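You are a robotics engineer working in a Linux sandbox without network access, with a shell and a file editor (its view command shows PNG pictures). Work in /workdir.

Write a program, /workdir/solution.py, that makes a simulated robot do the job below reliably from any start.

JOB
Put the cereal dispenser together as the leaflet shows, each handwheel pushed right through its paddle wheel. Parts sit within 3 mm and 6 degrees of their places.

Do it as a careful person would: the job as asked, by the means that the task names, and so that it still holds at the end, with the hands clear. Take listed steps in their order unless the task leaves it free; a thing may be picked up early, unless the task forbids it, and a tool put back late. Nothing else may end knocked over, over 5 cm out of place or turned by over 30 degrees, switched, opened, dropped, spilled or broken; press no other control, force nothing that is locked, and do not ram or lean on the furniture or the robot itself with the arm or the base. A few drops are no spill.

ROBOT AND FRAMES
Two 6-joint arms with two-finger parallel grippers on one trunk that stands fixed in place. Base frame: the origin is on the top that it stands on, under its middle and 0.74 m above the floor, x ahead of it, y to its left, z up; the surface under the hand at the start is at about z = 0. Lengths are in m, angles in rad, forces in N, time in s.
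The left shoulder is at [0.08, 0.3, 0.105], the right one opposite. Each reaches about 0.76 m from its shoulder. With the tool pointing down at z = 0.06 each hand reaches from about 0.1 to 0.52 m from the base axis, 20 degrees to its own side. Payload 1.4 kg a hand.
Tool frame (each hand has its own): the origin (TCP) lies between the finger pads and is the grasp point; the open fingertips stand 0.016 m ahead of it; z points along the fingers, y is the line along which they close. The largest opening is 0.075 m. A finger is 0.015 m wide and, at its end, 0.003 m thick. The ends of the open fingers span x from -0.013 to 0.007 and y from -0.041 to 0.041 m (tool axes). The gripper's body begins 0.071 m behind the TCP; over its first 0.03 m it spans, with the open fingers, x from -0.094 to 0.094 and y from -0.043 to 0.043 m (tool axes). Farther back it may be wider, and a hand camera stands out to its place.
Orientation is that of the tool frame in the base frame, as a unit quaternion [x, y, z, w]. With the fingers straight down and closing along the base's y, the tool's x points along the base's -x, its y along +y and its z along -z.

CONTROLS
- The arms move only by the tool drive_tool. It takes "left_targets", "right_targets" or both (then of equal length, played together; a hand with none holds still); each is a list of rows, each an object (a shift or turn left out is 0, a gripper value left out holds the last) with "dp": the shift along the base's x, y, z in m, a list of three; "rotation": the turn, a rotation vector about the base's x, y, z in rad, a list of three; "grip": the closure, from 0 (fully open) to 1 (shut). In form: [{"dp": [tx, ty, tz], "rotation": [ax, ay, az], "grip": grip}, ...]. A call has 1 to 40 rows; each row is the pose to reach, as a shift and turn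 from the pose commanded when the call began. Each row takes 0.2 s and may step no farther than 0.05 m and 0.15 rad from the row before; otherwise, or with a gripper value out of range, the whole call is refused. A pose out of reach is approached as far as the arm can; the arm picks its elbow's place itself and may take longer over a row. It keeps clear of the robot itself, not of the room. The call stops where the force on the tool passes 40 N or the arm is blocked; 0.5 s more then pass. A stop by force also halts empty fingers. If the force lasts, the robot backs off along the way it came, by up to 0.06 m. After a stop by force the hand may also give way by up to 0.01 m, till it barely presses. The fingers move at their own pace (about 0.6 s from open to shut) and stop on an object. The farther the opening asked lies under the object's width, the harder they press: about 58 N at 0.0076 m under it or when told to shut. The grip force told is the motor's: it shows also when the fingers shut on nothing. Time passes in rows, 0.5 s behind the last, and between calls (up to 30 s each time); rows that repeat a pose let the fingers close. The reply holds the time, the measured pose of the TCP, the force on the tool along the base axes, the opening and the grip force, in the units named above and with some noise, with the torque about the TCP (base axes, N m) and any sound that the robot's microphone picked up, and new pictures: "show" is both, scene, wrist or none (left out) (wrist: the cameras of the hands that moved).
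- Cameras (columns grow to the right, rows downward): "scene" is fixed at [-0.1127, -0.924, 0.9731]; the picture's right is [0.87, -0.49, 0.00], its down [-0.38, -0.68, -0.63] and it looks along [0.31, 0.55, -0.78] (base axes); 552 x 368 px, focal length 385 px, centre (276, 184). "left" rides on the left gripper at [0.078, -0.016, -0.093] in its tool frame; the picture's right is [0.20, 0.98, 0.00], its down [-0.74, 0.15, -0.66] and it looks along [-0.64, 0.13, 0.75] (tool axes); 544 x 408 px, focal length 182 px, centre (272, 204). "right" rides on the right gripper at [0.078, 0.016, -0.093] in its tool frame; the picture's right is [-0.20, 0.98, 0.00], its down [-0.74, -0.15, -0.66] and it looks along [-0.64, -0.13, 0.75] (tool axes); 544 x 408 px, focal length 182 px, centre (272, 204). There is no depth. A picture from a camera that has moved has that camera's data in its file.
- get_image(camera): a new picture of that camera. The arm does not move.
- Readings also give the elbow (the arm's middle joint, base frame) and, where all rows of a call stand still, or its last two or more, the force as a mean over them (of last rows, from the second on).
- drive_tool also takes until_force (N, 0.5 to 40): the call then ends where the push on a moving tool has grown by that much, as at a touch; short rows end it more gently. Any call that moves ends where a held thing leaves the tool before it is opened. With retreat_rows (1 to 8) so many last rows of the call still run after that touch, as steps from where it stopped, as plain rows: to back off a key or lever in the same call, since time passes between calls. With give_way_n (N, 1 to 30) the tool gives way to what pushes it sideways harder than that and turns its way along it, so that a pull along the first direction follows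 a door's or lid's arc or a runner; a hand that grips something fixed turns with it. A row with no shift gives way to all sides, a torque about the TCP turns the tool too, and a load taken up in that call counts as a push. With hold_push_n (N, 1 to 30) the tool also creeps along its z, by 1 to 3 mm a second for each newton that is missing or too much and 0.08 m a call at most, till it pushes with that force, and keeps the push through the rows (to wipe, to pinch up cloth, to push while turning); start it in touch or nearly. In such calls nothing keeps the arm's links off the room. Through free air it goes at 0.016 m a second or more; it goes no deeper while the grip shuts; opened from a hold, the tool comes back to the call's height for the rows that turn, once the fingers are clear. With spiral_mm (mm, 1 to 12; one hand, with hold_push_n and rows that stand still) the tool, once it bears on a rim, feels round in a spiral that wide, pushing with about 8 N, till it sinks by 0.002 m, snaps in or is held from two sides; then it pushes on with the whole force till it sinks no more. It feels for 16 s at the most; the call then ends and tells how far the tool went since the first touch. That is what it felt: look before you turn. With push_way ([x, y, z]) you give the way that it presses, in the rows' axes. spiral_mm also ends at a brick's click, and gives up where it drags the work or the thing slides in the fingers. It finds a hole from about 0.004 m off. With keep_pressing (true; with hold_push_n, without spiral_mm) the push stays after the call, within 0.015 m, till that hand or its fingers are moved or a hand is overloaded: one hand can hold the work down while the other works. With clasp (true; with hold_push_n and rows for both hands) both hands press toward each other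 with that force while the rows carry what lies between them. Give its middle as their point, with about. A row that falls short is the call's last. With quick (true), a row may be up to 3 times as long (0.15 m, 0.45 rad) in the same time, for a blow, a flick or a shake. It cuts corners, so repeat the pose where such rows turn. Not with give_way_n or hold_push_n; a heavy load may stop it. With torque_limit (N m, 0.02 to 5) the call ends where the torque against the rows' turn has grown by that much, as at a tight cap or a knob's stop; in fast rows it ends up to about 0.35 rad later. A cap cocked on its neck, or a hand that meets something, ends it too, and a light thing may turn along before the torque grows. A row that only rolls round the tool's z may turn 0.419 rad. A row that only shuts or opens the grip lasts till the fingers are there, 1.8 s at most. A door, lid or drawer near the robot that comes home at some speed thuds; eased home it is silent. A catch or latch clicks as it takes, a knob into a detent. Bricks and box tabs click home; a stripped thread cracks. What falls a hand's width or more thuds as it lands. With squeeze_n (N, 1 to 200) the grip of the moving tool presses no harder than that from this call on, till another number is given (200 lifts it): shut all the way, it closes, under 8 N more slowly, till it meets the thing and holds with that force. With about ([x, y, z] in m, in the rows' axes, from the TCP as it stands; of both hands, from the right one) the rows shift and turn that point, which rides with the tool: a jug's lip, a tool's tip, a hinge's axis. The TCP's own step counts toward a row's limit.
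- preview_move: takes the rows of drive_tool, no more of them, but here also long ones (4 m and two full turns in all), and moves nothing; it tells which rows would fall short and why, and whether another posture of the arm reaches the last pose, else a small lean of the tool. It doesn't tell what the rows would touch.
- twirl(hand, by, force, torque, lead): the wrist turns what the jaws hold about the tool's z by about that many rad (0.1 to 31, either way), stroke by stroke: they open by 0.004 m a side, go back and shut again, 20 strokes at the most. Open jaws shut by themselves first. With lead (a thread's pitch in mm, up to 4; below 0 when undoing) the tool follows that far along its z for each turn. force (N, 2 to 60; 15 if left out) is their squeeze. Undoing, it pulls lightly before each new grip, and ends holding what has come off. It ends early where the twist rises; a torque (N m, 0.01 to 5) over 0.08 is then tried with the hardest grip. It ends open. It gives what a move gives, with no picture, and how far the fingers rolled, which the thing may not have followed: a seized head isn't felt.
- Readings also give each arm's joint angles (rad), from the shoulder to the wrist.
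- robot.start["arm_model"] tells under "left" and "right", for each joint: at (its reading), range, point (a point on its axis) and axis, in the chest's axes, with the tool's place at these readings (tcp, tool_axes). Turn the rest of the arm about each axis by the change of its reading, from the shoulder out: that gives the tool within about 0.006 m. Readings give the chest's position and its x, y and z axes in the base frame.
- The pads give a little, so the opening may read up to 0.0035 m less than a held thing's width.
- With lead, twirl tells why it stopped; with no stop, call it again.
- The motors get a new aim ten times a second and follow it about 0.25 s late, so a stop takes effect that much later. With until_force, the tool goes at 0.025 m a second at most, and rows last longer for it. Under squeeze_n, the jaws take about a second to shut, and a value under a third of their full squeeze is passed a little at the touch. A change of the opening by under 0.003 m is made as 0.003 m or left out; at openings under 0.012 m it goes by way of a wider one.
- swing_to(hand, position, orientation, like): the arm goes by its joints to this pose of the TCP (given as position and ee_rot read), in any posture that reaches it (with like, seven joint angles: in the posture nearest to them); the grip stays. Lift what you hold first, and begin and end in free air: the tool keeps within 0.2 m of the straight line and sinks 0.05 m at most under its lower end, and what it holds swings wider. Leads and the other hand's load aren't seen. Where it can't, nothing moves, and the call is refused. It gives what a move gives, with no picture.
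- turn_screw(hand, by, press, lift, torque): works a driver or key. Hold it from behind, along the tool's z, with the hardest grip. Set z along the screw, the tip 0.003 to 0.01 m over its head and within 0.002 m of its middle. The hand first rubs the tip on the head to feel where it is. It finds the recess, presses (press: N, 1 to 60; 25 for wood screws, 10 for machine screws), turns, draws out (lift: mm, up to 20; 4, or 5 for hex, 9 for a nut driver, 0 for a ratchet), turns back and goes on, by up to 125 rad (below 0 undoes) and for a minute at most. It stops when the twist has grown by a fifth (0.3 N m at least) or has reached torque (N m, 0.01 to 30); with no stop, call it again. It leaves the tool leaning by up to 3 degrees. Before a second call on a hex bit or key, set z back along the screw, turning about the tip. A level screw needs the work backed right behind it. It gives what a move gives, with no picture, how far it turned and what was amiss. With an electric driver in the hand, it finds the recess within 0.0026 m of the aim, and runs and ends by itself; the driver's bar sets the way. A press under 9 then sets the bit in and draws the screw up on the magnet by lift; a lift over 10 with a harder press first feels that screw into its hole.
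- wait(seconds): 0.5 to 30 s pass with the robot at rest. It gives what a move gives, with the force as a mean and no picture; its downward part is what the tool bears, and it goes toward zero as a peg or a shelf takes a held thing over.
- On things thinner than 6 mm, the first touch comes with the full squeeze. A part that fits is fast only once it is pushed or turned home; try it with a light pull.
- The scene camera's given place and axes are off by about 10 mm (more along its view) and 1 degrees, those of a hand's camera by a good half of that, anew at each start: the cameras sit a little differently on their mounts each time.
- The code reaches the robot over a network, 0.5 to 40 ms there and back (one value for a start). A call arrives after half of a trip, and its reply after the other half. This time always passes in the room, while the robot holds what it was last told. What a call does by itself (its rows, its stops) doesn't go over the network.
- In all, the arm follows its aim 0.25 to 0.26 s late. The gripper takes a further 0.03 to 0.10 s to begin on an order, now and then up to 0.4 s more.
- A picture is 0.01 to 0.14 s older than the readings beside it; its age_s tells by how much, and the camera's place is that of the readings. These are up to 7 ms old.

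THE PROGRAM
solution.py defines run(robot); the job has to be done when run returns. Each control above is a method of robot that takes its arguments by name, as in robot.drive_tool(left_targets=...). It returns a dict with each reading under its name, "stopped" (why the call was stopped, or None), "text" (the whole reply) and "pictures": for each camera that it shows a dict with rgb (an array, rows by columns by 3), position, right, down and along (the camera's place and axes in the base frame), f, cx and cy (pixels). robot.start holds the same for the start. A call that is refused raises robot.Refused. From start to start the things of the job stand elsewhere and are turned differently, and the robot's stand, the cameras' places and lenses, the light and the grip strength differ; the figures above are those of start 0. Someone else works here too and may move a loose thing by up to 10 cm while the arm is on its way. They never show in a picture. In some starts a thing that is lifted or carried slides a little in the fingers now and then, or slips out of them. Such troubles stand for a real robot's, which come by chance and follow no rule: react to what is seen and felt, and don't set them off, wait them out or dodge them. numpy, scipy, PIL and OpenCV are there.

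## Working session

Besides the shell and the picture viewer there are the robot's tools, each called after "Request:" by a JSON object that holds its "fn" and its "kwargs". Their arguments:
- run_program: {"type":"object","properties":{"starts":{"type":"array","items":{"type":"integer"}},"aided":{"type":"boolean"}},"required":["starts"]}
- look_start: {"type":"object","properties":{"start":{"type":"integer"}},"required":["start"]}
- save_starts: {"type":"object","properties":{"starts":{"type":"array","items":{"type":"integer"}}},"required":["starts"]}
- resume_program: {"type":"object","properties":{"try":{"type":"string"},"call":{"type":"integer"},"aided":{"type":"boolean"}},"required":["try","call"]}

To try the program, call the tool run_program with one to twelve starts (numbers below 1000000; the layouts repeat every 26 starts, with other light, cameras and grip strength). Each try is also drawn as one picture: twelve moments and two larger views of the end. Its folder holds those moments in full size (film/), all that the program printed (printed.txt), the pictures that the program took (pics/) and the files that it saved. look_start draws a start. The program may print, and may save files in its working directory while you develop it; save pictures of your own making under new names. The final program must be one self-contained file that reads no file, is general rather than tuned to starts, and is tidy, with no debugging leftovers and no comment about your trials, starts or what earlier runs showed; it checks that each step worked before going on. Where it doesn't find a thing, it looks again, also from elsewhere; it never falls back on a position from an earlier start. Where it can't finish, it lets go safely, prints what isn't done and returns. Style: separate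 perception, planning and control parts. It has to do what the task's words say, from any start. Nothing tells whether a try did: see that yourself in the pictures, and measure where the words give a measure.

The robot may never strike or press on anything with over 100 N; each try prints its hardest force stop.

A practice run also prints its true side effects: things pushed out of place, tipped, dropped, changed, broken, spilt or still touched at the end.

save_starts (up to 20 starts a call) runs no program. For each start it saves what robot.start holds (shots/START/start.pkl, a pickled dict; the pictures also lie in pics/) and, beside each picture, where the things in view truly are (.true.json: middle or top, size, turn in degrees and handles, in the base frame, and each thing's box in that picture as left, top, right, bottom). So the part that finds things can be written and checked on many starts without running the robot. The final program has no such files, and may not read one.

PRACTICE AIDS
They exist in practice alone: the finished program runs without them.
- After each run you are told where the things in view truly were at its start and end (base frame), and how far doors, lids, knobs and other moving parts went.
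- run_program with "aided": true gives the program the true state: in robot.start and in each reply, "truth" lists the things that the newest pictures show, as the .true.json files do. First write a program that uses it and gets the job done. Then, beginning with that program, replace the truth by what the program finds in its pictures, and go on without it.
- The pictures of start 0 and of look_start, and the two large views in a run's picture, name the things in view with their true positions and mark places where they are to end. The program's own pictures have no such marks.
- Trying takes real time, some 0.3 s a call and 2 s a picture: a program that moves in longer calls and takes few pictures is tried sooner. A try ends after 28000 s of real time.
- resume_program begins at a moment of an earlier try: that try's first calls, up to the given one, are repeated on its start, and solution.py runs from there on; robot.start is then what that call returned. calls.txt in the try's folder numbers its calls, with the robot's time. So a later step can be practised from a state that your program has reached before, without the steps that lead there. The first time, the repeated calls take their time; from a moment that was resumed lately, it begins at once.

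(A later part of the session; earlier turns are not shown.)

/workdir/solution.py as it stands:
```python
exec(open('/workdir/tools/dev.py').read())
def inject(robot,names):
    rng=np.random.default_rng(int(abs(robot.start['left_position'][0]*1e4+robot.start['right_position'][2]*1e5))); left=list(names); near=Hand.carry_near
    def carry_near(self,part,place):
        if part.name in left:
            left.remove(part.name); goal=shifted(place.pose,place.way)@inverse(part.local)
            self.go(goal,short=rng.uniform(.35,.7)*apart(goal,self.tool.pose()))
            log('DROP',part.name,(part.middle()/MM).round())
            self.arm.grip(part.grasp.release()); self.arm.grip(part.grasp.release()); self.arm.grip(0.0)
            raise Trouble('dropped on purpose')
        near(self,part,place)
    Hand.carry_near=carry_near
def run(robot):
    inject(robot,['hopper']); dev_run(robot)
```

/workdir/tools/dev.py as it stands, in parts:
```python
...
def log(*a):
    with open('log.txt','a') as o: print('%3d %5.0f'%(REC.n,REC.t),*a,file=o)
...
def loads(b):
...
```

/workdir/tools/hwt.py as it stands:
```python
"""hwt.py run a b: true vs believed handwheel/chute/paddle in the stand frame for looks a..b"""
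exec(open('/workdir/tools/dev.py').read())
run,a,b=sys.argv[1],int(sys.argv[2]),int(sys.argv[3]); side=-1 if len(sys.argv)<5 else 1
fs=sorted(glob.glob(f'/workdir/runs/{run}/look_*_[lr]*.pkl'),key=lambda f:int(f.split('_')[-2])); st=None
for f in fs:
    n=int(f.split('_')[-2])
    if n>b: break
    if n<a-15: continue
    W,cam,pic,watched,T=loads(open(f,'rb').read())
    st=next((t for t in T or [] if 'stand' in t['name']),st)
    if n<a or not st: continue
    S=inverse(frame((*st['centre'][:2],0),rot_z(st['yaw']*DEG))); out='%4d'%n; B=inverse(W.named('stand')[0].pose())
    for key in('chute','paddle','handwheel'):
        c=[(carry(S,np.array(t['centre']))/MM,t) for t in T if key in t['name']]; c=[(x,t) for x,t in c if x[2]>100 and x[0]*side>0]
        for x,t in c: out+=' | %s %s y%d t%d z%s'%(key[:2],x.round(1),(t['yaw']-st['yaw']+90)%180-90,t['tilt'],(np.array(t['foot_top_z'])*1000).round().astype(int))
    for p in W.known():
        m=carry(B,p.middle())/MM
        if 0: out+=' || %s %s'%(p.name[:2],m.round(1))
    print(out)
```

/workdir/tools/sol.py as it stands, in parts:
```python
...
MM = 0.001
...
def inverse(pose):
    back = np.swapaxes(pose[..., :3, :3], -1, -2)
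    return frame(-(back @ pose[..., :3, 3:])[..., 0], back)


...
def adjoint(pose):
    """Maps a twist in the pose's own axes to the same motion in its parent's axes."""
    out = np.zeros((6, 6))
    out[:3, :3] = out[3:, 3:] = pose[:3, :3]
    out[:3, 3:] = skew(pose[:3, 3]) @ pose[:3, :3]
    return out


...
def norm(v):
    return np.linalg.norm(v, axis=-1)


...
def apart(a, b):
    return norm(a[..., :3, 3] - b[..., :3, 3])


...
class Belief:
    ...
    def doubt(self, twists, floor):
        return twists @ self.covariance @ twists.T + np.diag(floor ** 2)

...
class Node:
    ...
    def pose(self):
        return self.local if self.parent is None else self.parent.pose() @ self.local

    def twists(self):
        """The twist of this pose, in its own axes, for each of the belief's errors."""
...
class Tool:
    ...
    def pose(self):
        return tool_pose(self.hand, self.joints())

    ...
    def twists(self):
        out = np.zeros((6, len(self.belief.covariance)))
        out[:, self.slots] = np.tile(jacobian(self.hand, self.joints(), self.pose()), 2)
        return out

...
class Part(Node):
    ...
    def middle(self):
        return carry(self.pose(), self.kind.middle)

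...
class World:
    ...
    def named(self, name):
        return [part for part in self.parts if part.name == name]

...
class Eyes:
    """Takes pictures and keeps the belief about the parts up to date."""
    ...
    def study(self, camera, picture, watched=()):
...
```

```bash
cd /workdir; export OMP_NUM_THREADS=1 OPENBLAS_NUM_THREADS=1; cat tools/relook.py; python3 tools/hwt.py 073_start369 295 345; python3 tools/relook.py 073_start369 308,310,321,323,336,339 1.2
```

```text
"""relook.py run n[,n..] [scale] [box] : redo looks offline and draw them"""
exec(open('/workdir/tools/dev.py').read())
def load(run,n):
    f=glob.glob(f'/workdir/runs/{run}/look_{n}_*.pkl')[-1] if str(n).isdigit() else f'/workdir/runs/{run}/look_{n}.pkl'
    r=loads(open(f,'rb').read())
    if r[2]['rgb'].ndim<3: r[2]['rgb']=cv2.imdecode(r[2]['rgb'],1)
    return r
def redo(run,n):
    W,cam,pic,watched,T=load(run,n); tried={}; fol=Sight.follow
    def fol2(s,part,w):
        f=fol(s,part,w); tried[part]=f; return f
    Sight.follow=fol2; s=Eyes(None,W).study(cam,pic,watched); Sight.follow=fol
    tried.update(s.fits); return W,s,tried,watched,T
if __name__=='__main__':
    run=min(glob.glob('/workdir/runs/%s*'%sys.argv[1]),key=len).split('/')[-1]; ims=[]
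    sc=float(sys.argv[3]) if len(sys.argv)>3 else 1
    box=None if len(sys.argv)<5 else 'fit' if sys.argv[4]=='fit' else [int(v) for v in sys.argv[4].split(',')]
    for n in sys.argv[2].split(','):
        W,s,tried,watched,T=redo(run,n)
        print(n,' '.join('%s%s %.2f/%d'%('' if p in s.fits else '!',short(p),f.support,f.size) for p,f in tried.items() if f.size))
        fs=[f for p,f in tried.items() if box!='fit' or p is watched[0]]
        ims.append(draw(s.view,fs if not os.environ.get('RAW') or box=='fit' else [],sc,box,text=n))
    sheet(ims,int(os.environ.get('COLS',min(len(ims),3 if sc!=1 else 2))))
 295 | ch [-58.5  -0.9 139. ] y0 t0 z[106 172] | pa [-58.5  -0.9 157. ] y0 t90 z[137 177]
 298 | ch [-58.5  -0.9 139. ] y0 t0 z[106 172] | pa [-58.5  -0.9 157. ] y0 t90 z[137 177]
 300 | ch [-58.5  -0.9 139. ] y0 t0 z[106 172] | pa [-58.5  -0.9 157. ] y0 t90 z[137 177]
 305 | ch [-58.5  -0.9 139. ] y0 t0 z[106 172] | pa [-58.5  -0.9 157. ] y0 t90 z[137 177]
 308 | ch [-58.5  -0.9 139. ] y0 t0 z[106 172] | pa [-58.5  -0.9 157. ] y0 t90 z[137 177] | ha [-175.1  -64.1  133. ] y-10 t92 z[112 154]
 310 | ch [-58.5  -0.9 139. ] y0 t0 z[106 172] | pa [-58.5  -0.9 157. ] y0 t90 z[137 177] | ha [-98.4 -79.6 169. ] y-36 t91 z[151 188]
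 314 | ch [-58.5  -0.9 139. ] y0 t0 z[106 172] | pa [-58.5  -0.9 157. ] y0 t90 z[137 177] | ha [-50.8 -77.4 150. ] y42 t90 z[132 167]
 317 | ch [-58.5  -0.9 139. ] y0 t0 z[106 172] | pa [-58.5  -0.9 157. ] y0 t90 z[137 177] | ha [-52.9 -78.1 151. ] y54 t91 z[133 169]
 321 | ch [-58.5  -0.9 139. ] y0 t0 z[106 172] | pa [-58.5  -0.9 157. ] y0 t90 z[137 177] | ha [-54. -79. 151.] y25 t90 z[134 169]
 323 | ch [-58.5  -0.9 139. ] y0 t0 z[106 172] | pa [-58.4   0.1 157. ] y0 t90 z[137 178] | ha [-53.2 -72.1 154. ] y-2 t90 z[136 171]
 331 | ch [-58.5  -0.9 139. ] y0 t0 z[106 172] | pa [-58.4   0.1 157. ] y0 t90 z[137 178] | ha [-53.7 -76.  153. ] y25 t90 z[136 171]
 334 | ch [-58.5  -0.9 139. ] y0 t0 z[106 172] | pa [-58.4   0.1 157. ] y0 t90 z[137 178] | ha [-55.9 -77.8 156. ] y12 t90 z[138 173]
 336 | ch [-59.3   1.2 139. ] y0 t0 z[106 172] | pa [-58.3   1.1 157. ] y0 t90 z[136 178] | ha [-59.  -70.3 152. ] y-84 t90 z[134 169]
 339 | ha [-57.  -13.1 156. ] y-26 t90 z[138 173]
 341 | ha [-57.  -13.1 150. ] y74 t89 z[132 168]
308 br 0.68/65 tr 0.53/17 ch 0.61/74 !pawh 0.17/55 orha 0.61/136 st 0.50/173
310 br 0.58/49 tr 0.84/17 ch 0.43/86 !pawh 0.06/26 !ch 0.25/36 !pawh 0.22/22 grha 0.53/41 orha 0.49/136 !st 0.28/79
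321 br 0.57/67 ch 0.38/102 tr 0.78/21 !pawh 0.00/21 grha 0.54/32 !st 0.29/78 orha 0.48/131
323 !br 0.31/111 ch 0.36/124 !pawh 0.00/42 !grha 0.33/4 !st 0.32/39 orha 0.46/117
336 !br 0.32/100 !ch 0.32/124 !pawh 0.04/51 orha 0.48/115
339 !br 0.26/498 !ch 0.07/114 !ch 0.27/43 !grli 0.17/7 !pawh 0.05/10 !st 0.30/58 !orha 0.26/26
```

```bash
cd /workdir; cat src/g_sight.py
```

```text
# ======================================================================================
# Perception: following and finding the parts in a picture
# ======================================================================================

TABLE_LOW, TABLE_HIGH = np.array([-0.06, -0.92]), np.array([0.6, 0.41])
LEAFLET_X, LEAFLET_Y = 0.47, -0.25
FIT_FLOOR, FINGER_FLOOR = spread(0.2, 0.12), spread(0.5, 1.0)
STRAYS = {"held": [spread((3, 0.4, 3), (0.7, 5, 0.7)), spread((7, 1, 7), (2.5, 14, 2.5))],
          "lying": [spread((3, 3, 0.3), (0.3, 0.3, 3)), spread((10, 10, 0.3), (0.3, 0.3, 10))],
          "seated": [spread(2, 3), spread(6, 8)]}
ENOUGH_SUPPORT = {"haze": 0.3, "steel": 0.33}


def open_table(spots):
    """Whether places on the table are clear of the robot's trunk and of where the leaflet stands."""
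    behind = (spots[..., 0] > LEAFLET_X) & (spots[..., 1] > LEAFLET_Y)
    return np.all((spots > TABLE_LOW) & (spots < TABLE_HIGH), -1) & (norm(spots) > 0.07) & ~behind


def convincing(fit, strictness=1.0):
    enough = ENOUGH_SUPPORT.get(fit.shape.colour, 0.33) * strictness
    return fit.size >= 14 and fit.support >= enough and not fit.unproven.any()


class Sight:
    """One picture, from the scene camera or a hand's."""

    def __init__(self, world, name, picture):
        self.world, self.name, self.view, self.camera = world, name, View(picture), world.cameras[name]
        self.tool = world.tools.get(name)
        self.fits = {}

    def seen(self, pose):
        return inverse(self.camera.pose()) @ pose

    def calibrate_mount(self):
        """Learns from the fingers' outline how the camera sits on its gripper; it is least sure along its view."""
        believed, fingers = self.camera.local, finger_shape(self.name, self.tool.opening)
        held = [Screen(part.kind.shape, self.seen(part.pose())) for part in self.world.known() if part.parent is self.tool]
        deviation = np.sqrt(np.diag(self.world.belief.covariance)[self.camera.slots][2])
        tries = []
        for depth in (0, -1.8, 1.8) if deviation > 3 * MM else (0,):
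            self.camera.local = believed @ frame(depth * deviation * UP)
            twists = self.tool.twists() - adjoint(self.camera.local) @ self.camera.twists()
            doubt = self.world.belief.doubt(twists, FINGER_FLOOR)
            tries.append((Fit(self.view, fingers, inverse(self.camera.local), doubt, held), self.camera.local, twists))
        fit, local, twists = max(tries, key=lambda entry: entry[0].evidence)
        self.camera.local = local if convincing(fit, 1.3) else believed
        if convincing(fit, 1.3):
            self.world.belief.learn(twists, fit, FINGER_FLOOR)
        return fit

    def mask_robot(self, cell=4):
        view, balls = self.view, []
        for hand, tool in self.world.tools.items():
            centres, radii = arm_balls(hand, tool.joints(), tool.opening)
            balls += list(np.c_[centres, radii + 9 * MM][-len(LINK_RADII) if hand == self.name else 0:])
            balls += [np.r_[arm_chain(hand, tool.joints())[0][1], 0.075], np.r_[arm_root(hand) - 0.06 * UP, 0.055]]
        centres, radii = carry(self.seen(at()), np.array(balls)[:, :3]), np.array(balls)[:, 3]
        rays = unit(view.rays(np.mgrid[0:view.size[0]:cell, 0:view.size[1]:cell].T + cell / 2)).astype(np.float32)
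        along = rays @ centres.T.astype(np.float32)
        touched = (along > 0) & (along ** 2 > norm(centres) ** 2 - radii ** 2) & (norm(centres) > 1.05 * radii)
        depths = np.where(touched, along * rays[..., 2:], 9.0).min(-1).astype(np.float32)
        depths = cv2.resize(depths, view.size, interpolation=cv2.INTER_NEAREST)
        if self.tool:
            gripper = np.zeros(depths.shape, np.uint8)
            view.paint(gripper, carry(inverse(self.camera.local), finger_shape(self.name, self.tool.opening).triangles), 1)
            depths[cv2.dilate(gripper, np.ones((3, 3), np.uint8)) > 0] = 0
        view.cover_with(depths)

    def in_view(self, part):
        """Roughly how many pixels across the part looks, or 0 if it is out of the picture."""
        middle = carry(self.seen(part.pose()), part.kind.middle)
        slack = np.arcsin(min(part.kind.radius / norm(middle), 1))
        inside = np.all(np.arctan2(np.abs(middle[:2]), middle[2]) < np.arctan(self.view.size / 2 / self.view.f) + slack)
        return 2 * self.view.f * slack * inside

    def screens(self, part):
        mine = carry(self.seen(part.pose()), part.kind.middle)
        found = []
        for other in self.world.known():
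            pose = self.seen(other.pose())
            middle = carry(pose, other.kind.middle)
            gap = norm(unit(middle) - unit(mine)) - other.kind.radius / norm(middle) - part.kind.radius / norm(mine)
            if other is not part and gap < 0.1 and not (part.kind.shape.clear and other.kind is part.kind and other.parent is None):
                found.append(Screen(other.kind.shape, pose))
        return found

    def errors(self, part):
        """The twist of a part against the camera for each of the belief's errors."""
        return part.twists() - adjoint(inverse(self.seen(part.pose()))) @ self.camera.twists()

    def fit(self, part, stray=np.zeros(6), aligned=False):
        doubt = self.world.belief.doubt(self.errors(part), FIT_FLOOR) + part.looseness(stray)
        fit = Fit(self.view, part.kind.shape, self.seen(part.pose()), doubt, self.screens(part), aligned)
        fit.unproven &= not part.seated()
        return fit

    def learn(self, part, fit):
        self.world.belief.learn(self.errors(part), fit, FIT_FLOOR)
        self.fits[part] = fit
        part.credit += fit.evidence
        if self.tool:
            part.misses, part.sightings = 0, part.sightings + 1
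        if part.name == "chute" and not part.seated():
            self.check_holes(part)

    def check_holes(self, chute):
        """A chute looks alike from all four sides but for the holes in two walls, which break their even shading."""
        pose = self.seen(chute.pose())
        screens = [Screen(chute.kind.shape, pose)] + self.screens(chute)
        x, z = np.mgrid[-14:15:2, -10:11:2].reshape(2, -1)
        core, smooth = np.hypot(x, z) < 5, np.c_[x ** 0, x, z, x * x, x * z, z * z]
        for k, turn in enumerate(turns(rot_z, 4)):
            for face, rough, weight in ((29.1, 0.06, 1.0), (25.8, 0.13, 0.4)):
                spots = carry(pose @ turn, np.c_[x, np.full(len(x), face), HOLE_Z + z] * MM)
                shown, pixels = self.view.shows(spots), self.view.pixels(spots)
                for screen in screens:
                    shown[shown] = ~screen.hides(spots[shown])
                sharpness = np.linalg.svd(np.linalg.lstsq(smooth[:, :3], pixels, rcond=None)[0][1:])[1][1]
                if shown[core].all() and shown.mean() > 0.7 and sharpness > 0.22:
                    shades = self.view.sample(self.view.logs, pixels)
                    uneven = norm(shades - smooth @ np.linalg.lstsq(smooth[shown], shades[shown], rcond=None)[0])[core]
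                    vote = 2 * ramp(np.log(np.sqrt(np.mean(uneven ** 2)) / rough + 1e-6), -0.6, 0.6) - 1
                    chute.holes_seen += (-1) ** k * vote * weight * min(sharpness / 0.6, 1)
        if chute.holes_seen < 0:
            chute.turn_axes(ACROSS)
            chute.holes_seen *= -1

    def strays(self, part, fit):
        """Ways in which a part may have moved: its pose against its parent, the doubt of that, and how unlikely it is."""
        here, (near, far) = part.local, STRAYS["held" if part.held() else "seated" if part.parent else "lying"]
        found = [(here, near, 1), (here, far, 2)] + [(part.home, 0.4 * near, 1)] * part.seated()
        if part.held():
            down = unit(-part.parent.pose()[2, :3] * [1, 0, 1])
            found += [(shifted(here, down * slide * MM), 0.4 * near, 1) for slide in (4, 8)]
        if part.held() and not convincing(fit):
            found += [(turned(rot_y(angle * DEG)) @ here, far, 3) for angle in (-50, -25, 25, 50)]
        if fit.support > 0.2 and (part.held() or not part.kind.shape.clear):
            slides = [here @ frame(axis * slide * MM) for axis in np.eye(3)[fit.unproven] for slide in range(-96, 97, 12)]
            fixed = 1 if part.held() else 2
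            found += [(pose, near, 2) for pose in slides if abs(pose[fixed, 3] - here[fixed, 3]) < 0.3 * apart(pose, here)]
        return found

    def track_stray(self, part, fit):
        """Takes the part to have moved if that suits the picture clearly better, along the unproven axes if there are any."""
        merit = (lambda tried: tried.proofs[fit.unproven].min()) if fit.unproven.any() else lambda tried: tried.evidence
        here = part.local
        best, least = (here, np.zeros(6)), max(merit(fit), 0)
        for part.local, stray, unlikely in self.strays(part, fit):
            if part.parent is None and apart(part.local, here) > 0.02 and not self.world.has_room(part):
                continue
            moved = self.fit(part, stray)
            same_size = min(fit.size / max(moved.size, 1), 1) if convincing(fit, 1.15) else 1
            weighed = (same_size * merit(moved) - 1 - 2 * unlikely) / (1 + 0.12 * unlikely)
            if convincing(moved, 1.15) and moved.size > (80 if part.kind.shape.clear else 30) and weighed > least:
                best, least = (part.local, stray), weighed
        part.local = best[0]
        part.loosen(best[1])
        return self.fit(part) if best[1].any() else fit

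    def follow(self, part, watched):
        """Corrects the belief by where the part shows. A watched one, or a loose one that fits badly, may have moved."""
        fit = self.fit(part)
        plain, poor = fit.size > 40 and fit.contour.share_seen > 0.45, not convincing(fit, 1.15)
        if part.seated():
            doubted = watched and (part.suspect or not self.world.bears(part)) and (poor or not part.kind.shape.clear)
        else:
            doubted = watched or plain and poor
        if doubted:
            fit = self.track_stray(part, fit)
        if self.tool:
            part.belied = fit.size > 40 and not convincing(fit, 0.7)
        if convincing(fit, 0.88 if part.seated() and part.kind.shape.clear and fit.size > 150 else 1.0):
            self.learn(part, fit)
        elif plain:
            part.misses += 1
            part.credit -= 0.2 * fit.size
        return fit

    def unexplained(self, colour, part):
        """The pixels of this colour that belong to neither the robot nor another known part."""
        taken = (self.view.cover < 0.25).astype(np.uint8)
        for other in self.world.known():
            if other is not part and other in self.fits and (other.kind is part.kind or not other.kind.shape.clear):
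                self.view.paint(taken, carry(self.seen(other.pose()), other.kind.shape.triangles), 1)
        taken = cv2.dilate(taken, np.ones((5, 5), np.uint8))
        return (self.view.colours[colour] > 0.5) & (taken == 0) & (self.view.cover > 8)

    def on_table(self, pixels, height):
        pose = self.camera.pose()
        rays = self.view.rays(pixels) @ pose[:3, :3].T
        return pose[:3, 3] + rays * ((height - pose[2, 3]) / np.minimum(rays[..., 2:], -1e-3))

    def seeds(self, part, colour, height):
        """Places at that height over the table where a patch of the colour shows."""
        mask = self.unexplained(colour, part)
        spots = self.on_table(np.c_[columns, rows], height)[:, :2]
        mask[rows, columns] = open_table(spots)
        scale = lambda spot: self.view.f / carry(self.seen(at()), spot)[..., 2].clip(0.05)
        if colour == "haze":
            grid = np.mgrid[0.08:0.57:0.045, -0.8:0.35:0.045, height:1:9].reshape(3, -1).T
            grid = grid[self.view.shows(carry(self.seen(at()), grid)) & (scale(grid) > 270) & open_table(grid[:, :2])]
            pixels = self.view.pixels(carry(self.seen(at()), grid))
            if not len(grid):
                return []
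            filled = self.view.sample(cv2.blur(mask.astype(np.float32), (21, 21)), pixels)
            return [grid[k] for k in np.argsort(-filled)[:24] if filled[k] > 0.25]
        _, _, stats, centres = cv2.connectedComponentsWithStats(mask.astype(np.uint8))
        spots = self.on_table(centres[1:], height)
        areas = stats[1:, cv2.CC_STAT_AREA] / scale(spots) ** 2
        fitting = (areas > 1e-4) & (areas < 6 * part.kind.radius ** 2) & (stats[1:, cv2.CC_STAT_AREA] > 15)
        return [spots[k] for k in np.argsort(-areas) if fitting[k]][:6]

    def guesses(self, part, lies):
        """Poses in which the part might lie by the patches of its colour, the likeliest first."""
        kind, ranked = part.kind, []
        step = np.clip(0.012 / kind.radius, 6 * DEG, 20 * DEG)
        for lie in lies:
            for colour, mark in kind.marks:
                mark = carry(lie, mark)
                for seed in self.seeds(part, colour, mark[2]):
                    distance = carry(self.seen(at()), seed)[2]
                    shifts = shift_grid(np.clip(self.view.f * min(0.5 * kind.radius, 0.03) / distance, 5, 40), 9)
                    best = (0.0, None)
                    for yaw in kind.headings(lie, step):
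                        pose = frame(seed - rot_z(yaw) @ mark, rot_z(yaw)) @ lie
                        contour = Contour(self.view, kind.shape, self.seen(pose), [], 50)
                        if contour.share_seen > 0.3 and len(contour.points) > 10:
                            scores = contour.likeness(shifts) / np.sqrt(contour.length.sum())
                            if scores.max() > best[0]:
                                pixel = self.view.pixels(carry(self.seen(at()), seed)) + shifts[scores.argmax()]
                                best = (scores.max(), shifted(pose, self.on_table(pixel, mark[2]) - seed))
                    if best[1] is not None:
                        ranked.append(best)
        return [pose for _, pose in sorted(ranked, key=lambda guess: -guess[0])]

    def find(self, part, lies):
        """Looks all over the picture for a part that is not where it was believed to be."""
        best, before = None, (part.parent, part.local, part.known, part.misses, self.world.belief.covariance.copy())
        for guess in self.guesses(part, lies)[:2 + len(lies)]:
            part.lay(guess, 8, 6)
            mistaken = not self.tool and any(kind is part.kind and apart(pose, guess) < 0.04 for kind, pose in self.world.bare_spots)
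            if not mistaken and self.world.has_room(part):
                fit = self.fit(part, aligned=True)
                likely = convincing(fit, 1.2) and fit.contour.share_seen > 0.3
                if likely and open_table((self.camera.pose() @ fit.pose)[:2, 3]) and (best is None or fit.evidence > best[0].evidence):
                    best = (fit, guess)
        part.parent, part.local, part.known, part.misses, self.world.belief.covariance = before
        if best:
            part.lay(best[1], 100, 30)
            part.sightings = part.credit = part.holes_seen = 0
            self.learn(part, best[0])
        return best is not None


class Eyes:
    """Takes pictures and keeps the belief about the parts up to date."""

    def __init__(self, robot, world):
        self.robot, self.world, self.views = robot, world, {}

    def would_show(self, hand, tool, parts):
        """How much of each of these parts' edges a hand's camera would see from a tool pose."""
        mount = self.world.cameras[hand].local
        poses = {part: inverse(mount) @ (part.local if part.parent is self.world.tools[hand] else inverse(tool) @ part.pose())
                 for part in self.world.known() if part.parent or part in parts}
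        screens = {part: Screen(part.kind.shape, pose) for part, pose in poses.items()}
        return np.array([Contour(self.views[hand], part.kind.shape, poses[part],
                                 [screens[other] for other in screens if other is not part], 40).length.sum() for part in parts])

    def look(self, camera, watched=()):
        return self.study(camera, self.robot.get_image(camera=camera)["pictures"][camera], watched)

    def study(self, camera, picture, watched=()):
        sight = Sight(self.world, camera, picture)
        if sight.tool:
            sight.calibrate_mount()
        sight.mask_robot()
        self.views[camera] = sight.view
        faint = lambda part: part.kind.shape.colour in ENOUGH_SUPPORT
        for part in sorted(self.world.known(), key=lambda part: (part in watched, faint(part), -sight.in_view(part))):
            if sight.in_view(part) > 15 and (sight.tool or not part.kind.shape.clear):
                sight.follow(part, part in watched)
        absent = set()
        for part in sorted(self.world.parts, key=lambda part: (faint(part), not part.known)):
            if any(other.parent is part for other in sight.fits):
                part.misses = 0
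            astray = part.known and part.misses and part.parent is None and part not in sight.fits
            if (astray or not part.known) and (sight.tool or not part.kind.shape.clear):
                if part.kind in absent or not sight.find(part, part.kind.lies if part.fallen else part.kind.lies[:1]):
                    absent.add(part.kind)
                    if part.known and part.misses > 1 and sight.tool:
                        self.world.forget(part)
        self.world.drop_doubles()
        return sight
```

View /workdir/view/a.png

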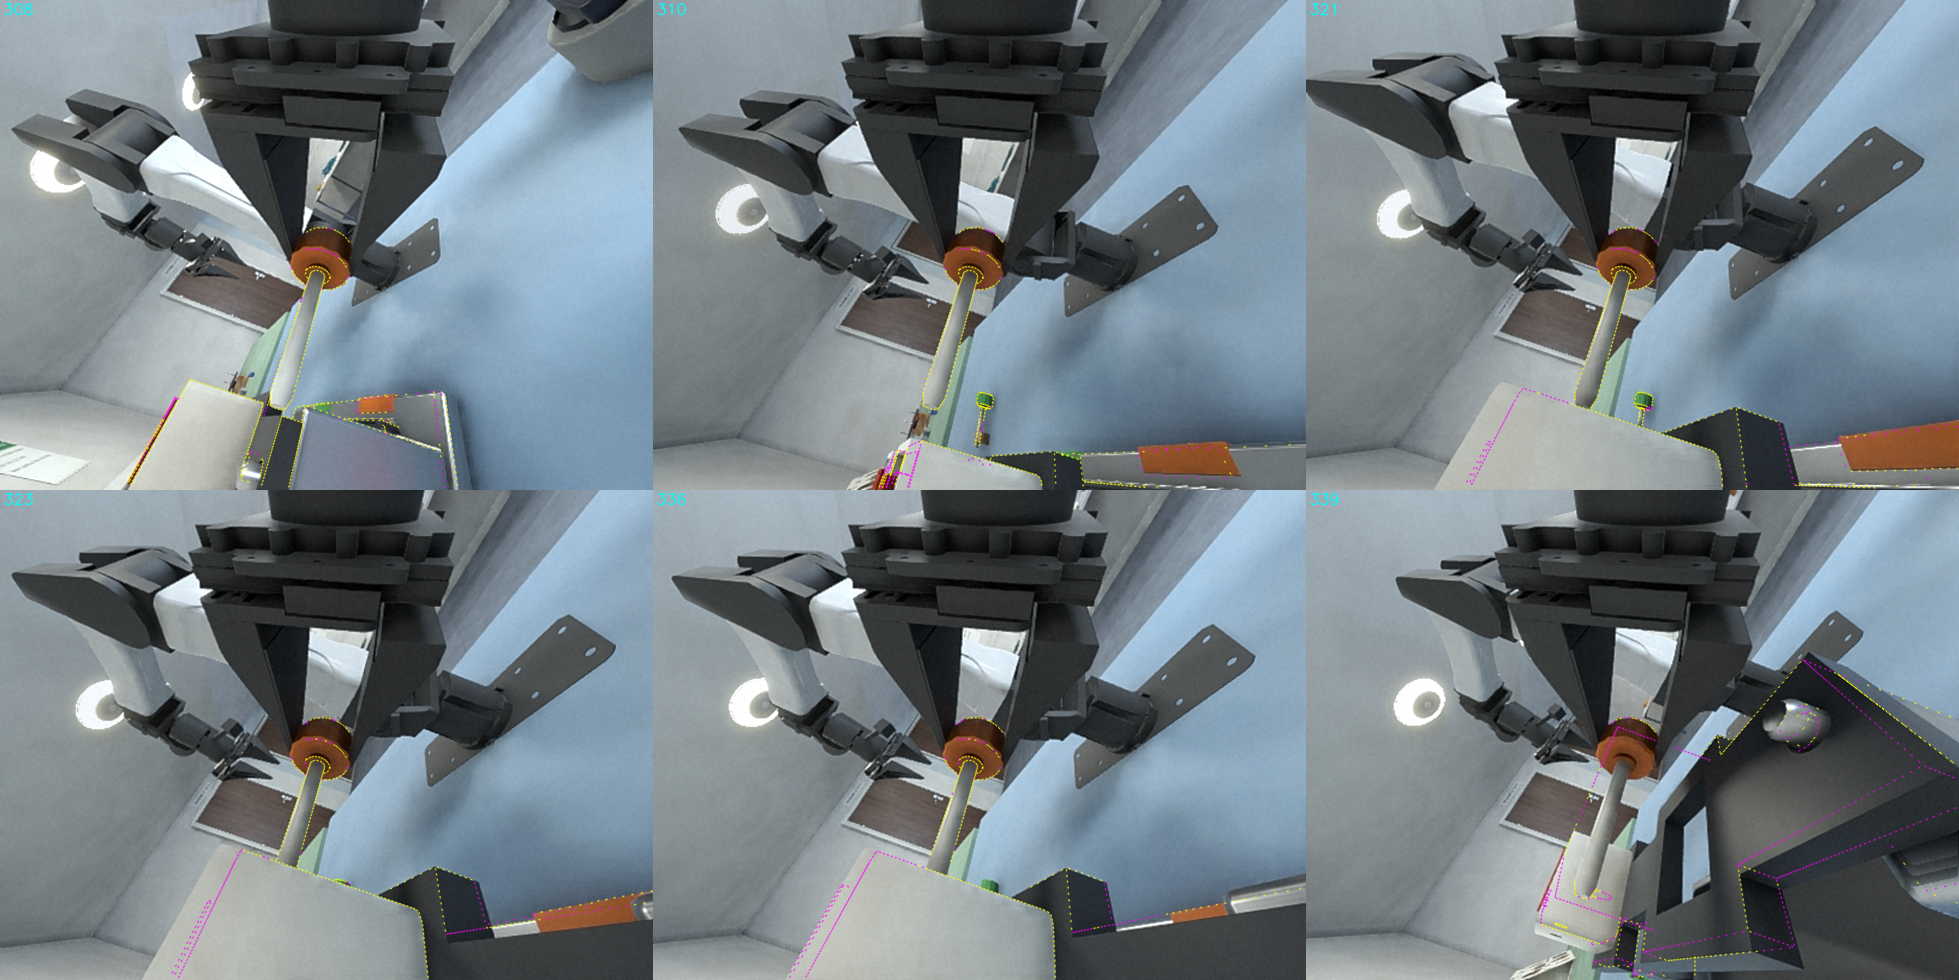

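```bash
cd /workdir; export OMP_NUM_THREADS=1 OPENBLAS_NUM_THREADS=1; cat src/f_world.py
```

```text
# ======================================================================================
# Perception: what is believed about the arms, the cameras and the parts (a Kalman filter)
# ======================================================================================

class Belief:
    """The joint covariance of the errors of everything that is estimated."""

    def __init__(self):
        self.covariance, self.members = np.zeros((0, 0)), []

    def enrol(self, member, deviations):
        start = len(self.covariance)
        self.covariance = np.pad(self.covariance, (0, len(deviations)))
        self.members.append(member)
        slots = slice(start, len(self.covariance))
        self.covariance[slots, slots] = np.diag(deviations ** 2)
        return slots

    def change(self, slots, mapping, added):
        self.covariance[slots] = mapping @ self.covariance[slots]
        self.covariance[:, slots] = self.covariance[:, slots] @ mapping.T
        self.covariance[slots, slots] += added

    def doubt(self, twists, floor):
        return twists @ self.covariance @ twists.T + np.diag(floor ** 2)

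    def learn(self, twists, fit, floor):
        weights, pull = fit.likelihood()
        gain = self.covariance @ twists.T @ np.linalg.inv(np.eye(6) + weights @ self.doubt(twists, floor))
        self.covariance -= gain @ weights @ twists @ self.covariance
        self.covariance = (self.covariance + self.covariance.T) / 2
        change = gain @ pull
        for member in self.members:
            member.correct(change[member.slots])


class Node:
    """A pose that is estimated relative to its parent, or to the robot's base if it has none."""

    def __init__(self, belief, parent, local, deviations):
        self.belief, self.parent, self.local = belief, parent, local
        self.slots = belief.enrol(self, deviations)

    def pose(self):
        return self.local if self.parent is None else self.parent.pose() @ self.local

    def twists(self):
        """The twist of this pose, in its own axes, for each of the belief's errors."""
        if self.parent is None:
            out = np.zeros((6, len(self.belief.covariance)))
        else:
            out = adjoint(inverse(self.local)) @ self.parent.twists()
        out[:, self.slots] += np.eye(6)
        return out

    def correct(self, change):
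        self.local = nudged(self.local, change)

    def looseness(self, deviations):
        """The covariance of a doubt given in the parent's axes; what a tool holds turns about the fingers."""
        back = inverse(self.local)
        root = adjoint(back if isinstance(self.parent, Tool) else turned(back[:3, :3])) * deviations
        return root @ root.T

    def loosen(self, deviations, kept=1.0):
        self.belief.change(self.slots, kept * np.eye(6), self.looseness(deviations))

    def put(self, parent, local, deviations):
        self.parent, self.local = parent, local
        self.loosen(deviations, kept=0.0)


class Tool:
    """Where a tool truly is: its joints read wrong by a fixed part and by one that changes with posture."""

    FIXED = np.array([1.5, 1.5, 1.5, 1.8, 1.8, 2.5]) * DEG
    CHANGING = np.array([0.2, 0.3, 0.3, 0.35, 0.35, 0.35]) * DEG

    def __init__(self, belief, hand, q, opening):
        self.belief, self.hand, self.q, self.opening = belief, hand, q, opening
        self.errors = np.zeros(12)
        self.slots = belief.enrol(self, np.r_[self.FIXED, self.CHANGING])

    def misreading(self):
        return self.errors[:6] + self.errors[6:]

    def joints(self):
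        return self.q + self.misreading()

    def pose(self):
        return tool_pose(self.hand, self.joints())

    def spare(self, q):
        """The joints' room in a true posture; their stops go by the readings."""
        return joint_room(q - self.misreading())

    def twists(self):
        out = np.zeros((6, len(self.belief.covariance)))
        out[:, self.slots] = np.tile(jacobian(self.hand, self.joints(), self.pose()), 2)
        return out

    def correct(self, change):
        self.errors += change

    def moved(self, q, opening):
        kept = np.exp(-min(0.02, 4 * norm(q - self.q)) - norm(q - self.q) / 1.2)
        self.errors[6:] *= kept
        changing = slice(self.slots.start + 6, self.slots.stop)
        self.belief.change(changing, kept * np.eye(6), np.diag(self.CHANGING ** 2 * (1 - kept ** 2)))
        self.q, self.opening = q, opening


class Part(Node):
    """A part of the dispenser. Its parent is the tool that holds it or the part that it sits on."""

    def __init__(self, belief, name, kind):
        super().__init__(belief, None, at(), np.zeros(6))
        self.name, self.kind, self.known = name, kind, False
        self.misses = self.sightings = self.credit = self.holes_seen = self.times_moved = 0
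        self.grasp = self.home = None
        self.fallen = self.belied = self.suspect = False

    def held(self):
        return isinstance(self.parent, Tool)

    def seated(self):
        return isinstance(self.parent, Part)

    def middle(self):
        return carry(self.pose(), self.kind.middle)

    def lay(self, pose, shift, turn):
        """Believes the part to lie on the table, within that many millimetres and degrees."""
        self.put(None, pose, spread((shift, shift, 0.3), (0.3, 0.3, turn)))
        self.known, self.misses = True, 0

    def sit(self, support, home, play):
        """Believes the part to sit in its place on another one, which may have shifted a little as it went in."""
        self.put(support, home, play)
        self.home, self.known, self.misses = home, True, 0
        support.loosen(spread((1, 1, 0), (0, 0, 0.3)))

    def unseat(self):
        """Believes the part to hang loosely where it is."""
        self.put(None, self.pose(), spread(2, 2))

    def relabel(self, pose, wanted):
        """Takes that one of its alike orientations which brings the pose nearest to the wanted one."""
        self.turn_axes(self.kind.symmetries[np.argmin(angle_between(pose @ self.kind.symmetries, wanted))])

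    def turn_axes(self, turn):
        self.local = self.local @ turn
        self.belief.change(self.slots, adjoint(inverse(turn)), 0.0)

    def overlaps(self, other):
        points = carry(inverse(other.pose()) @ self.pose(), self.kind.skin)
        low, high = other.kind.skin.min(0) + 4 * MM, other.kind.skin.max(0) - 4 * MM
        return np.mean(np.all((points > low - [0, 0, 0.01]) & (points < high), 1)) > 0.12


def joints_read(reply, hand):
    """The posture as the motors read it; the tool's pose tells it more steadily than the joints' angles."""
    return joints_for(hand, frame(reply[hand + "_position"], Rotation.from_quat(reply[hand + "_ee_rot"]).as_matrix()))


SPARE_HOPPERS = 2


class World:
    """Everything that is believed. At first it has room for more hoppers than there are, as they are easily mistaken."""

    def __init__(self, start):
        self.belief = Belief()
        self.tools = {hand: Tool(self.belief, hand, joints_read(start, hand), start[hand + "_finger_gap"]) for hand in SIDES}
        self.cameras = {"scene": Node(self.belief, None, View(start["pictures"]["scene"]).told_pose, spread((9, 9, 15), 1.0))}
        for hand, tool in self.tools.items():
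            mount = inverse(tool.pose()) @ View(start["pictures"][hand]).told_pose
            self.cameras[hand] = Node(self.belief, tool, mount, spread((4.5, 4.5, 7), 0.55))
        chute, paddle, hopper = chute_kind(), paddle_kind(), hopper_kind()
        kinds = [("stand", stand_kind()), ("tray", tray_kind()), ("bridge", bridge_kind())]
        for colour in ("orange", "green"):
            kinds += [("chute", chute), ("paddle wheel", paddle), ("hopper", hopper),
                      (colour + " handwheel", handwheel_kind(colour)), (colour + " lid", lid_kind(colour))]
        self.parts = [Part(self.belief, name, kind) for name, kind in kinds + SPARE_HOPPERS * [("hopper", hopper)]]
        self.rests, self.setbacks, self.bare_spots, self.caution = [], [], [], 1.0

    def note(self, reply):
        for hand, tool in self.tools.items():
            tool.moved(joints_read(reply, hand), reply[hand + "_finger_gap"])

    def named(self, name):
        return [part for part in self.parts if part.name == name]

    def known(self):
        return [part for part in self.parts if part.known]

    def held(self):
        return [part for part in self.parts if part.held()]

    def bears(self, part):
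        return any(other.parent is part for other in self.parts)

    def has_room(self, part):
        """Whether a part on the table would be clear of the other parts where it is believed to lie."""
        others = [other for other in self.known() if other is not part and not other.held() and not other.misses]
        return not any(part.overlaps(other) or other.overlaps(part) for other in others)

    def lose(self, part):
        """Believes a part to have fallen from where it was, with all that it bore."""
        for other in self.parts:
            if other.parent is part:
                self.lose(other)
        part.put(None, part.pose(), spread(50, 30))
        part.known, part.fallen = False, True

    def forget(self, part):
        """Notes that a hand's camera has not found a part where it was believed to lie."""
        part.known = False
        self.bare_spots.append((part.kind, part.pose()))

    def drop_doubles(self):
        """Where two alike parts are believed to lie in one place, one of them has yet to be found."""
        for pair in combinations([part for part in self.known() if part.parent is None], 2):
            if pair[0].kind is pair[1].kind and norm(pair[0].middle() - pair[1].middle()) < 0.6 * pair[0].kind.radius:
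                min(pair, key=lambda part: part.credit).known = False

    def best_hoppers(self):
        return sorted(self.named("hopper"), key=lambda part: -part.credit * part.known)[:2]

    def drop_spares(self):
        self.parts = [part for part in self.parts if part.name != "hopper" or part in self.best_hoppers()]

    def missing(self):
        """The parts whose places are not known for sure."""
        parts = [part for part in self.parts if part.name != "hopper"] + self.best_hoppers()
        return [part for part in parts if not part.known or part.misses and part.parent is None or part.sightings < 1 + part.kind.shape.clear]

    def layout(self):
        return {part: part.pose() for part in self.known() if not part.held()}
```

```bash
cd /workdir; export OMP_NUM_THREADS=1 OPENBLAS_NUM_THREADS=1; cat > tools/hwb.py <<'EOF'
"""hwb.py runs: for each handwheel attempt the belief error at the look after the first press, and the camera's side"""
exec(open('/workdir/tools/dev.py').read())
rows=[]
for d in sum([sorted(glob.glob('/workdir/runs/%s*'%a)) for a in sys.argv[1:]],[]):
    L=[l.split() for l in open(d+'/log.txt')]; hw=None; att=[]
    for i,w in enumerate(L):
        if len(w)<3: continue
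        if w[2]=='MOVE': hw=(w[3],w[5]) if 'handwheel' in w and 'seat' in w else None; k=0
        elif hw and w[2]=='look': lastlook=int(w[0])
        elif hw and w[2]=='misfit@54' and (not att or att[-1][-1] is not None):
            k+=1; att.append([hw,k,lastlook,None])
        elif hw and w[2].startswith('misfit@6') and att and att[-1][-1] is None: att[-1][-1]=res
        elif hw and w[2] in('grip','TROUBLE') and att and att[-1][-1] is None: att[-1][-1]=res
        if hw and w[2]=='misfit@0': res=float(w[4])
    for hw,k,n,res in att[:14]:
        f=glob.glob(f'{d}/look_{n}_[lr]*.pkl')
        if not f: continue
        W,cam,pic,watched,T=loads(open(f[0],'rb').read()); pic['rgb']=cv2.imdecode(pic['rgb'],1)
        s=Eyes(None,W).study(cam,pic,watched); p=W.named(hw[0]+' handwheel')[0]
        ch=min(W.named('chute'),key=lambda c:apart(c.pose(),p.pose())); S=W.named('stand')[0].pose()
        tc=[t for t in T if 'chute' in t['name']]; th=[t for t in T if t['name'].startswith(hw[0]) and 'handwheel' in t['name']]
        if not tc or not th: print(d[-12:],hw,k,n,'no truth',res); continue
        tc=min(tc,key=lambda t:norm(np.array(t['centre'])-ch.middle())); th=th[0]
        R=S[:3,:3].T; true=R@(np.array(th['centre'])-tc['centre'])/MM; bel=R@(p.middle()-ch.middle())/MM
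        camp=R@(W.cameras[cam].pose()[:3,3]-ch.middle())/MM; tz=R@W.tools[cam].pose()[:3,2]
        tw=adjoint(inverse(p.pose())@ch.pose())@ch.twists()-p.twists(); sd=np.sqrt(np.diag(W.belief.doubt(tw,np.zeros(6))))[:3]/MM
        fc=s.fits.get(ch)
        print(d[-12:],hw[0][0]+hw[1][0],k,'%4d'%n,'res %3.0f'%res,'true x %4.1f z %4.1f t%3d'%(true[0],true[2]-18,th['tilt']),'err',(bel-true).round(0).astype(int),'sd %.1f'%norm(sd),'ch t%d %.2f/%d'%(tc['tilt'],fc.support if fc else 0,fc.size if fc else 0),'cam',camp.round().astype(int),'tz',(tz*10).round().astype(int))
EOF
python3 tools/hwb.py 070 071 073 > /tmp/hwb.txt; wc -l /tmp/hwb.txt; awk '$3==1' /tmp/hwb.txt | sed 's/_start/ /; s/  */ /g'
```

```text
127 /tmp/hwb.txt
070 336 ol 1 312 res 2 true x -0.2 z -1.0 t 90 err [ 0 -1 0] sd 1.0 ch t0 0.41/63 cam [ -23 -213 85] tz [ 5 3 -8]
070 336 ol 1 383 res 1 true x -0.3 z 0.9 t 90 err [0 1 0] sd 1.0 ch t0 0.43/61 cam [ -65 -213 48] tz [ 9 3 -2]
070 336 gr 1 471 res -0 true x -1.3 z 1.0 t 90 err [0 0 0] sd 1.2 ch t0 0.42/59 cam [ -20 -225 73] tz [ 0 5 -9]
070 337 ol 1 286 res -0 true x -3.4 z -1.3 t 90 err [1 0 0] sd 0.7 ch t0 0.52/91 cam [-101 -32 27] tz [10 0 -3]
070 337 gr 1 339 res -0 true x -0.3 z -0.3 t 90 err [0 0 0] sd 1.2 ch t0 0.44/59 cam [ -16 -223 72] tz [ 0 5 -9]
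070 338 ol 1 470 res -1 true x -1.9 z -1.3 t 90 err [1 1 0] sd 0.6 ch t0 0.67/122 cam [-109 -51 34] tz [10 2 -3]
070 338 gr 1 502 res -0 true x -0.9 z -0.3 t 90 err [ 1 -1 0] sd 0.9 ch t0 0.47/75 cam [ -4 -202 85] tz [ 0 3 -9]
070 339 ol 1 325 res 2 true x -1.7 z -1.1 t 90 err [ 2 -2 1] sd 1.0 ch t0 0.37/62 cam [ -29 -223 89] tz [ 5 3 -8]
070 339 gr 1 397 res 6 true x -3.2 z 0.8 t 89 err [ 3 2 -1] sd 1.0 ch t0 0.40/70 cam [ 4 -201 108] tz [-3 2 -9]
070 339 gl 1 497 res 1 true x -4.8 z -0.2 t 90 err [4 0 0] sd 0.8 ch t0 0.54/172 cam [-87 -26 88] tz [ 7 0 -7]
070 340 ol 1 325 res 0 true x -0.7 z -0.2 t 90 err [1 0 0] sd 0.7 ch t0 0.66/94 cam [-104 -30 32] tz [10 0 -3]
070 340 gr 1 359 res -0 true x -1.7 z 2.7 t 89 err [ 1 5 -2] sd 1.3 ch t0 0.44/56 cam [ -17 -234 68] tz [ 0 5 -9]
070 341 ol 1 339 res -1 true x -3.1 z -1.3 t 90 err [3 0 1] sd 0.6 ch t0 0.62/79 cam [-107 -51 28] tz [10 2 -3]
070 341 gr 1 398 res -1 true x -1.8 z 0.2 t 90 err [1 0 0] sd 1.2 ch t0 0.43/60 cam [ -17 -234 70] tz [ 0 5 -9]
070 343 ol 1 330 res -1 true x -0.1 z -1.5 t 90 err [-1 0 1] sd 0.9 ch t0 0.57/99 cam [-112 -21 26] tz [10 0 -3]
070 343 gr 1 384 res 59 true x 0.9 z 0.2 t 88 err [0 1 0] sd 1.4 ch t0 0.42/57 cam [ -15 -236 72] tz [ 0 5 -9]
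070 344 ol 1 311 res 3 true x 0.2 z -2.1 t 90 err [-1 -1 1] sd 0.9 ch t0 0.35/69 cam [ -51 -207 87] tz [ 7 2 -7]
070 344 ol 1 415 res 6 true x -2.3 z -0.3 t 89 err [1 0 0] sd 1.0 ch t0 0.35/56 cam [ -80 -206 55] tz [10 2 -3]
070 344 ol 1 473 res 5 true x 1.0 z -1.4 t 89 err [-1 0 0] sd 0.9 ch t0 0.34/69 cam [ -50 -207 89] tz [ 7 1 -7]
070 345 ol 1 388 res -1 true x 1.6 z -1.1 t 90 err [-2 0 0] sd 0.7 ch t0 0.51/109 cam [-117 -57 37] tz [ 9 2 -3]
070 345 gr 1 421 res 2 true x 2.6 z -0.2 t 89 err [-1 -1 0] sd 1.2 ch t0 0.36/68 cam [ 8 -211 92] tz [-2 3 -9]
070 346 ol 1 297 res 1 true x -1.5 z -0.0 t 90 err [1 1 0] sd 0.8 ch t0 0.70/106 cam [-109 -19 25] tz [10 0 -3]
070 346 gr 1 333 res -0 true x -1.5 z -0.0 t 89 err [1 1 0] sd 1.1 ch t0 0.41/70 cam [ -14 -218 90] tz [ 0 3 -9]
070 347 or 1 277 res 0 true x -0.4 z -0.1 t 90 err [ 0 -1 1] sd 1.1 ch t0 0.44/64 cam [ -18 -213 87] tz [ 0 3 -9]
070 347 gr 1 307 res -0 true x -0.7 z 0.9 t 89 err [1 0 0] sd 1.2 ch t0 0.40/65 cam [ -32 -216 81] tz [ 2 3 -9]
070 348 ol 1 268 res -0 true x 0.7 z -1.4 t 90 err [0 0 0] sd 0.6 ch t0 0.76/122 cam [-118 -53 33] tz [ 9 2 -3]
070 348 gr 1 305 res -2 true x 0.8 z 2.5 t 89 err [-2 6 -2] sd 1.5 ch t0 0.41/67 cam [ -10 -224 62] tz [ 0 5 -9]
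071 349 ol 1 447 res 2 true x -1.0 z -0.1 t 90 err [ 2 -2 0] sd 1.0 ch t0 0.44/62 cam [ -29 -221 95] tz [ 5 3 -8]
071 349 gr 1 503 res 2 true x -3.1 z -0.1 t 90 err [3 0 0] sd 0.9 ch t0 0.46/62 cam [ 20 -214 87] tz [-5 4 -8]
071 350 ol 1 318 res 59 true x 3.8 z -1.4 t 90 err [-3 -2 0] sd 1.0 ch t0 0.40/59 cam [ -19 -213 88] tz [ 5 4 -8]
071 350 ol 1 375 res 2 true x 2.7 z -0.4 t 89 err [-3 0 0] sd 1.1 ch t0 0.35/41 cam [ -63 -214 55] tz [ 9 4 -2]
071 350 gr 1 410 res -1 true x 3.7 z -0.4 t 90 err [-3 0 1] sd 1.2 ch t0 0.46/57 cam [ -13 -224 66] tz [ 0 5 -9]
071 351 ol 1 331 res 60 true x -2.1 z -0.4 t 90 err [0 1 0] sd 0.7 ch t0 0.56/64 cam [-101 -33 30] tz [10 0 -3]
071 351 gr 1 379 res -0 true x 0.0 z -1.5 t 90 err [ 0 -1 0] sd 1.2 ch t0 0.47/67 cam [ -13 -226 66] tz [ 0 5 -9]
071 352 ol 1 298 res 1 true x -2.5 z -0.2 t 90 err [2 0 0] sd 0.7 ch t0 0.76/69 cam [-113 -55 31] tz [10 2 -3]
071 352 gr 1 351 res -0 true x -3.5 z -1.2 t 90 err [ 2 -1 1] sd 1.2 ch t0 0.45/63 cam [ -16 -221 70] tz [ 0 5 -9]
071 353 ol 1 297 res -1 true x 0.8 z 0.4 t 90 err [-1 0 1] sd 0.7 ch t0 0.63/87 cam [-108 -32 27] tz [10 0 -3]
071 353 gr 1 331 res 0 true x 2.2 z 0.2 t 89 err [-2 -1 0] sd 1.2 ch t0 0.42/68 cam [ -14 -225 97] tz [ 0 3 -9]
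071 354 ol 1 331 res -0 true x 1.8 z -0.1 t 90 err [-1 0 0] sd 0.7 ch t0 0.73/107 cam [-122 -40 31] tz [ 9 2 -3]
071 354 gr 1 384 res 60 true x 1.9 z -1.1 t 89 err [-1 -1 1] sd 1.2 ch t0 0.42/59 cam [ -18 -221 66] tz [ 0 5 -9]
071 355 ol 1 332 res -0 true x -1.1 z -0.1 t 90 err [2 1 0] sd 0.7 ch t0 0.76/96 cam [-115 -41 32] tz [10 2 -3]
071 355 gr 1 366 res -0 true x -3.0 z -0.1 t 89 err [1 1 0] sd 1.4 ch t0 0.40/61 cam [ -15 -228 71] tz [ 0 5 -9]
071 356 ol 1 315 res -2 true x -0.2 z -0.2 t 90 err [-1 1 0] sd 0.7 ch t0 0.67/58 cam [-115 -50 32] tz [10 2 -3]
071 356 gr 1 348 res 57 true x -0.2 z 0.7 t 90 err [0 1 0] sd 1.5 ch t0 0.44/60 cam [ -12 -229 63] tz [ 0 5 -9]
071 358 ol 1 317 res -1 true x -1.0 z 0.8 t 90 err [1 0 0] sd 0.6 ch t0 0.79/82 cam [-114 -49 32] tz [ 9 2 -3]
071 358 gr 1 349 res 0 true x -1.0 z -0.3 t 90 err [0 0 0] sd 1.2 ch t0 0.45/63 cam [ -11 -217 83] tz [ 0 4 -9]
071 359 ol 1 323 res -0 true x 0.4 z -0.9 t 90 err [-1 1 0] sd 0.6 ch t0 0.65/120 cam [-113 -52 35] tz [10 2 -2]
071 359 gr 1 358 res -0 true x 1.4 z -0.9 t 89 err [-2 0 0] sd 1.1 ch t0 0.48/70 cam [ -16 -219 92] tz [ 0 3 -9]
073 361 ol 1 339 res 58 true x -0.8 z -1.3 t 90 err [1 0 0] sd 0.7 ch t0 0.79/77 cam [-114 -51 32] tz [10 2 -3]
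073 361 gr 1 385 res -2 true x -3.6 z 0.6 t 89 err [ 2 2 -1] sd 1.4 ch t0 0.43/65 cam [ -17 -226 69] tz [ 0 5 -9]
073 362 ol 1 334 res 3 true x 0.1 z -0.1 t 90 err [ 0 -2 0] sd 1.0 ch t0 0.41/65 cam [ -23 -211 77] tz [ 5 4 -8]
073 362 ol 1 424 res 6 true x -0.8 z 0.9 t 90 err [ 0 -1 0] sd 0.9 ch t0 0.37/63 cam [ -59 -209 45] tz [ 9 3 -2]
073 362 ol 1 510 res 5 true x -0.8 z 0.9 t 92 err [ 1 -1 -1] sd 0.9 ch t0 0.38/67 cam [ -37 -210 69] tz [ 7 4 -7]
073 363 ol 1 286 res -0 true x -0.5 z -0.4 t 90 err [1 0 0] sd 0.7 ch t0 0.66/76 cam [-109 -28 31] tz [10 0 -3]
073 363 gr 1 327 res 58 true x -0.5 z -0.8 t 88 err [1 1 0] sd 1.3 ch t0 0.42/62 cam [ -17 -222 65] tz [ 0 5 -9]
073 365 ol 1 283 res 3 true x -2.5 z -1.0 t 90 err [ 2 -1 0] sd 1.0 ch t0 0.35/65 cam [ -26 -213 80] tz [ 5 3 -8]
073 365 gr 1 319 res -1 true x -3.0 z 0.9 t 90 err [3 1 0] sd 1.4 ch t0 0.43/56 cam [ -19 -226 67] tz [ 0 5 -9]
073 366 ol 1 616 res 0 true x -1.0 z -0.5 t 90 err [1 0 0] sd 0.7 ch t0 0.73/94 cam [-118 -45 32] tz [ 9 2 -3]
073 366 gr 1 650 res -2 true x -0.1 z 1.4 t 90 err [0 2 0] sd 1.4 ch t0 0.45/58 cam [ -16 -235 71] tz [ 0 5 -9]
073 367 ol 1 398 res 58 true x -1.7 z -0.4 t 90 err [ 2 0 -1] sd 0.6 ch t0 0.76/217 cam [-45 -49 122] tz [ 2 2 -10]
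073 367 gr 1 434 res -0 true x -3.6 z -0.4 t 90 err [3 0 0] sd 1.3 ch t0 0.40/63 cam [ -14 -229 70] tz [ 0 5 -9]
073 369 ol 1 321 res 59 true x 5.1 z -5.9 t 90 err [-5 2 4] sd 1.0 ch t0 0.38/102 cam [-92 -15 23] tz [10 -2 -3]
073 370 ol 1 311 res 58 true x -1.5 z -1.2 t 90 err [2 1 0] sd 0.6 ch t0 0.74/119 cam [-116 -53 34] tz [ 9 2 -3]
073 370 ol 1 365 res -0 true x -2.8 z -0.2 t 91 err [ 2 1 -1] sd 0.6 ch t0 0.56/159 cam [-109 -53 64] tz [ 8 2 -5]
073 370 gr 1 401 res -0 true x -1.7 z -1.3 t 89 err [1 1 1] sd 1.2 ch t0 0.46/62 cam [ -18 -226 66] tz [ 0 5 -9]
```

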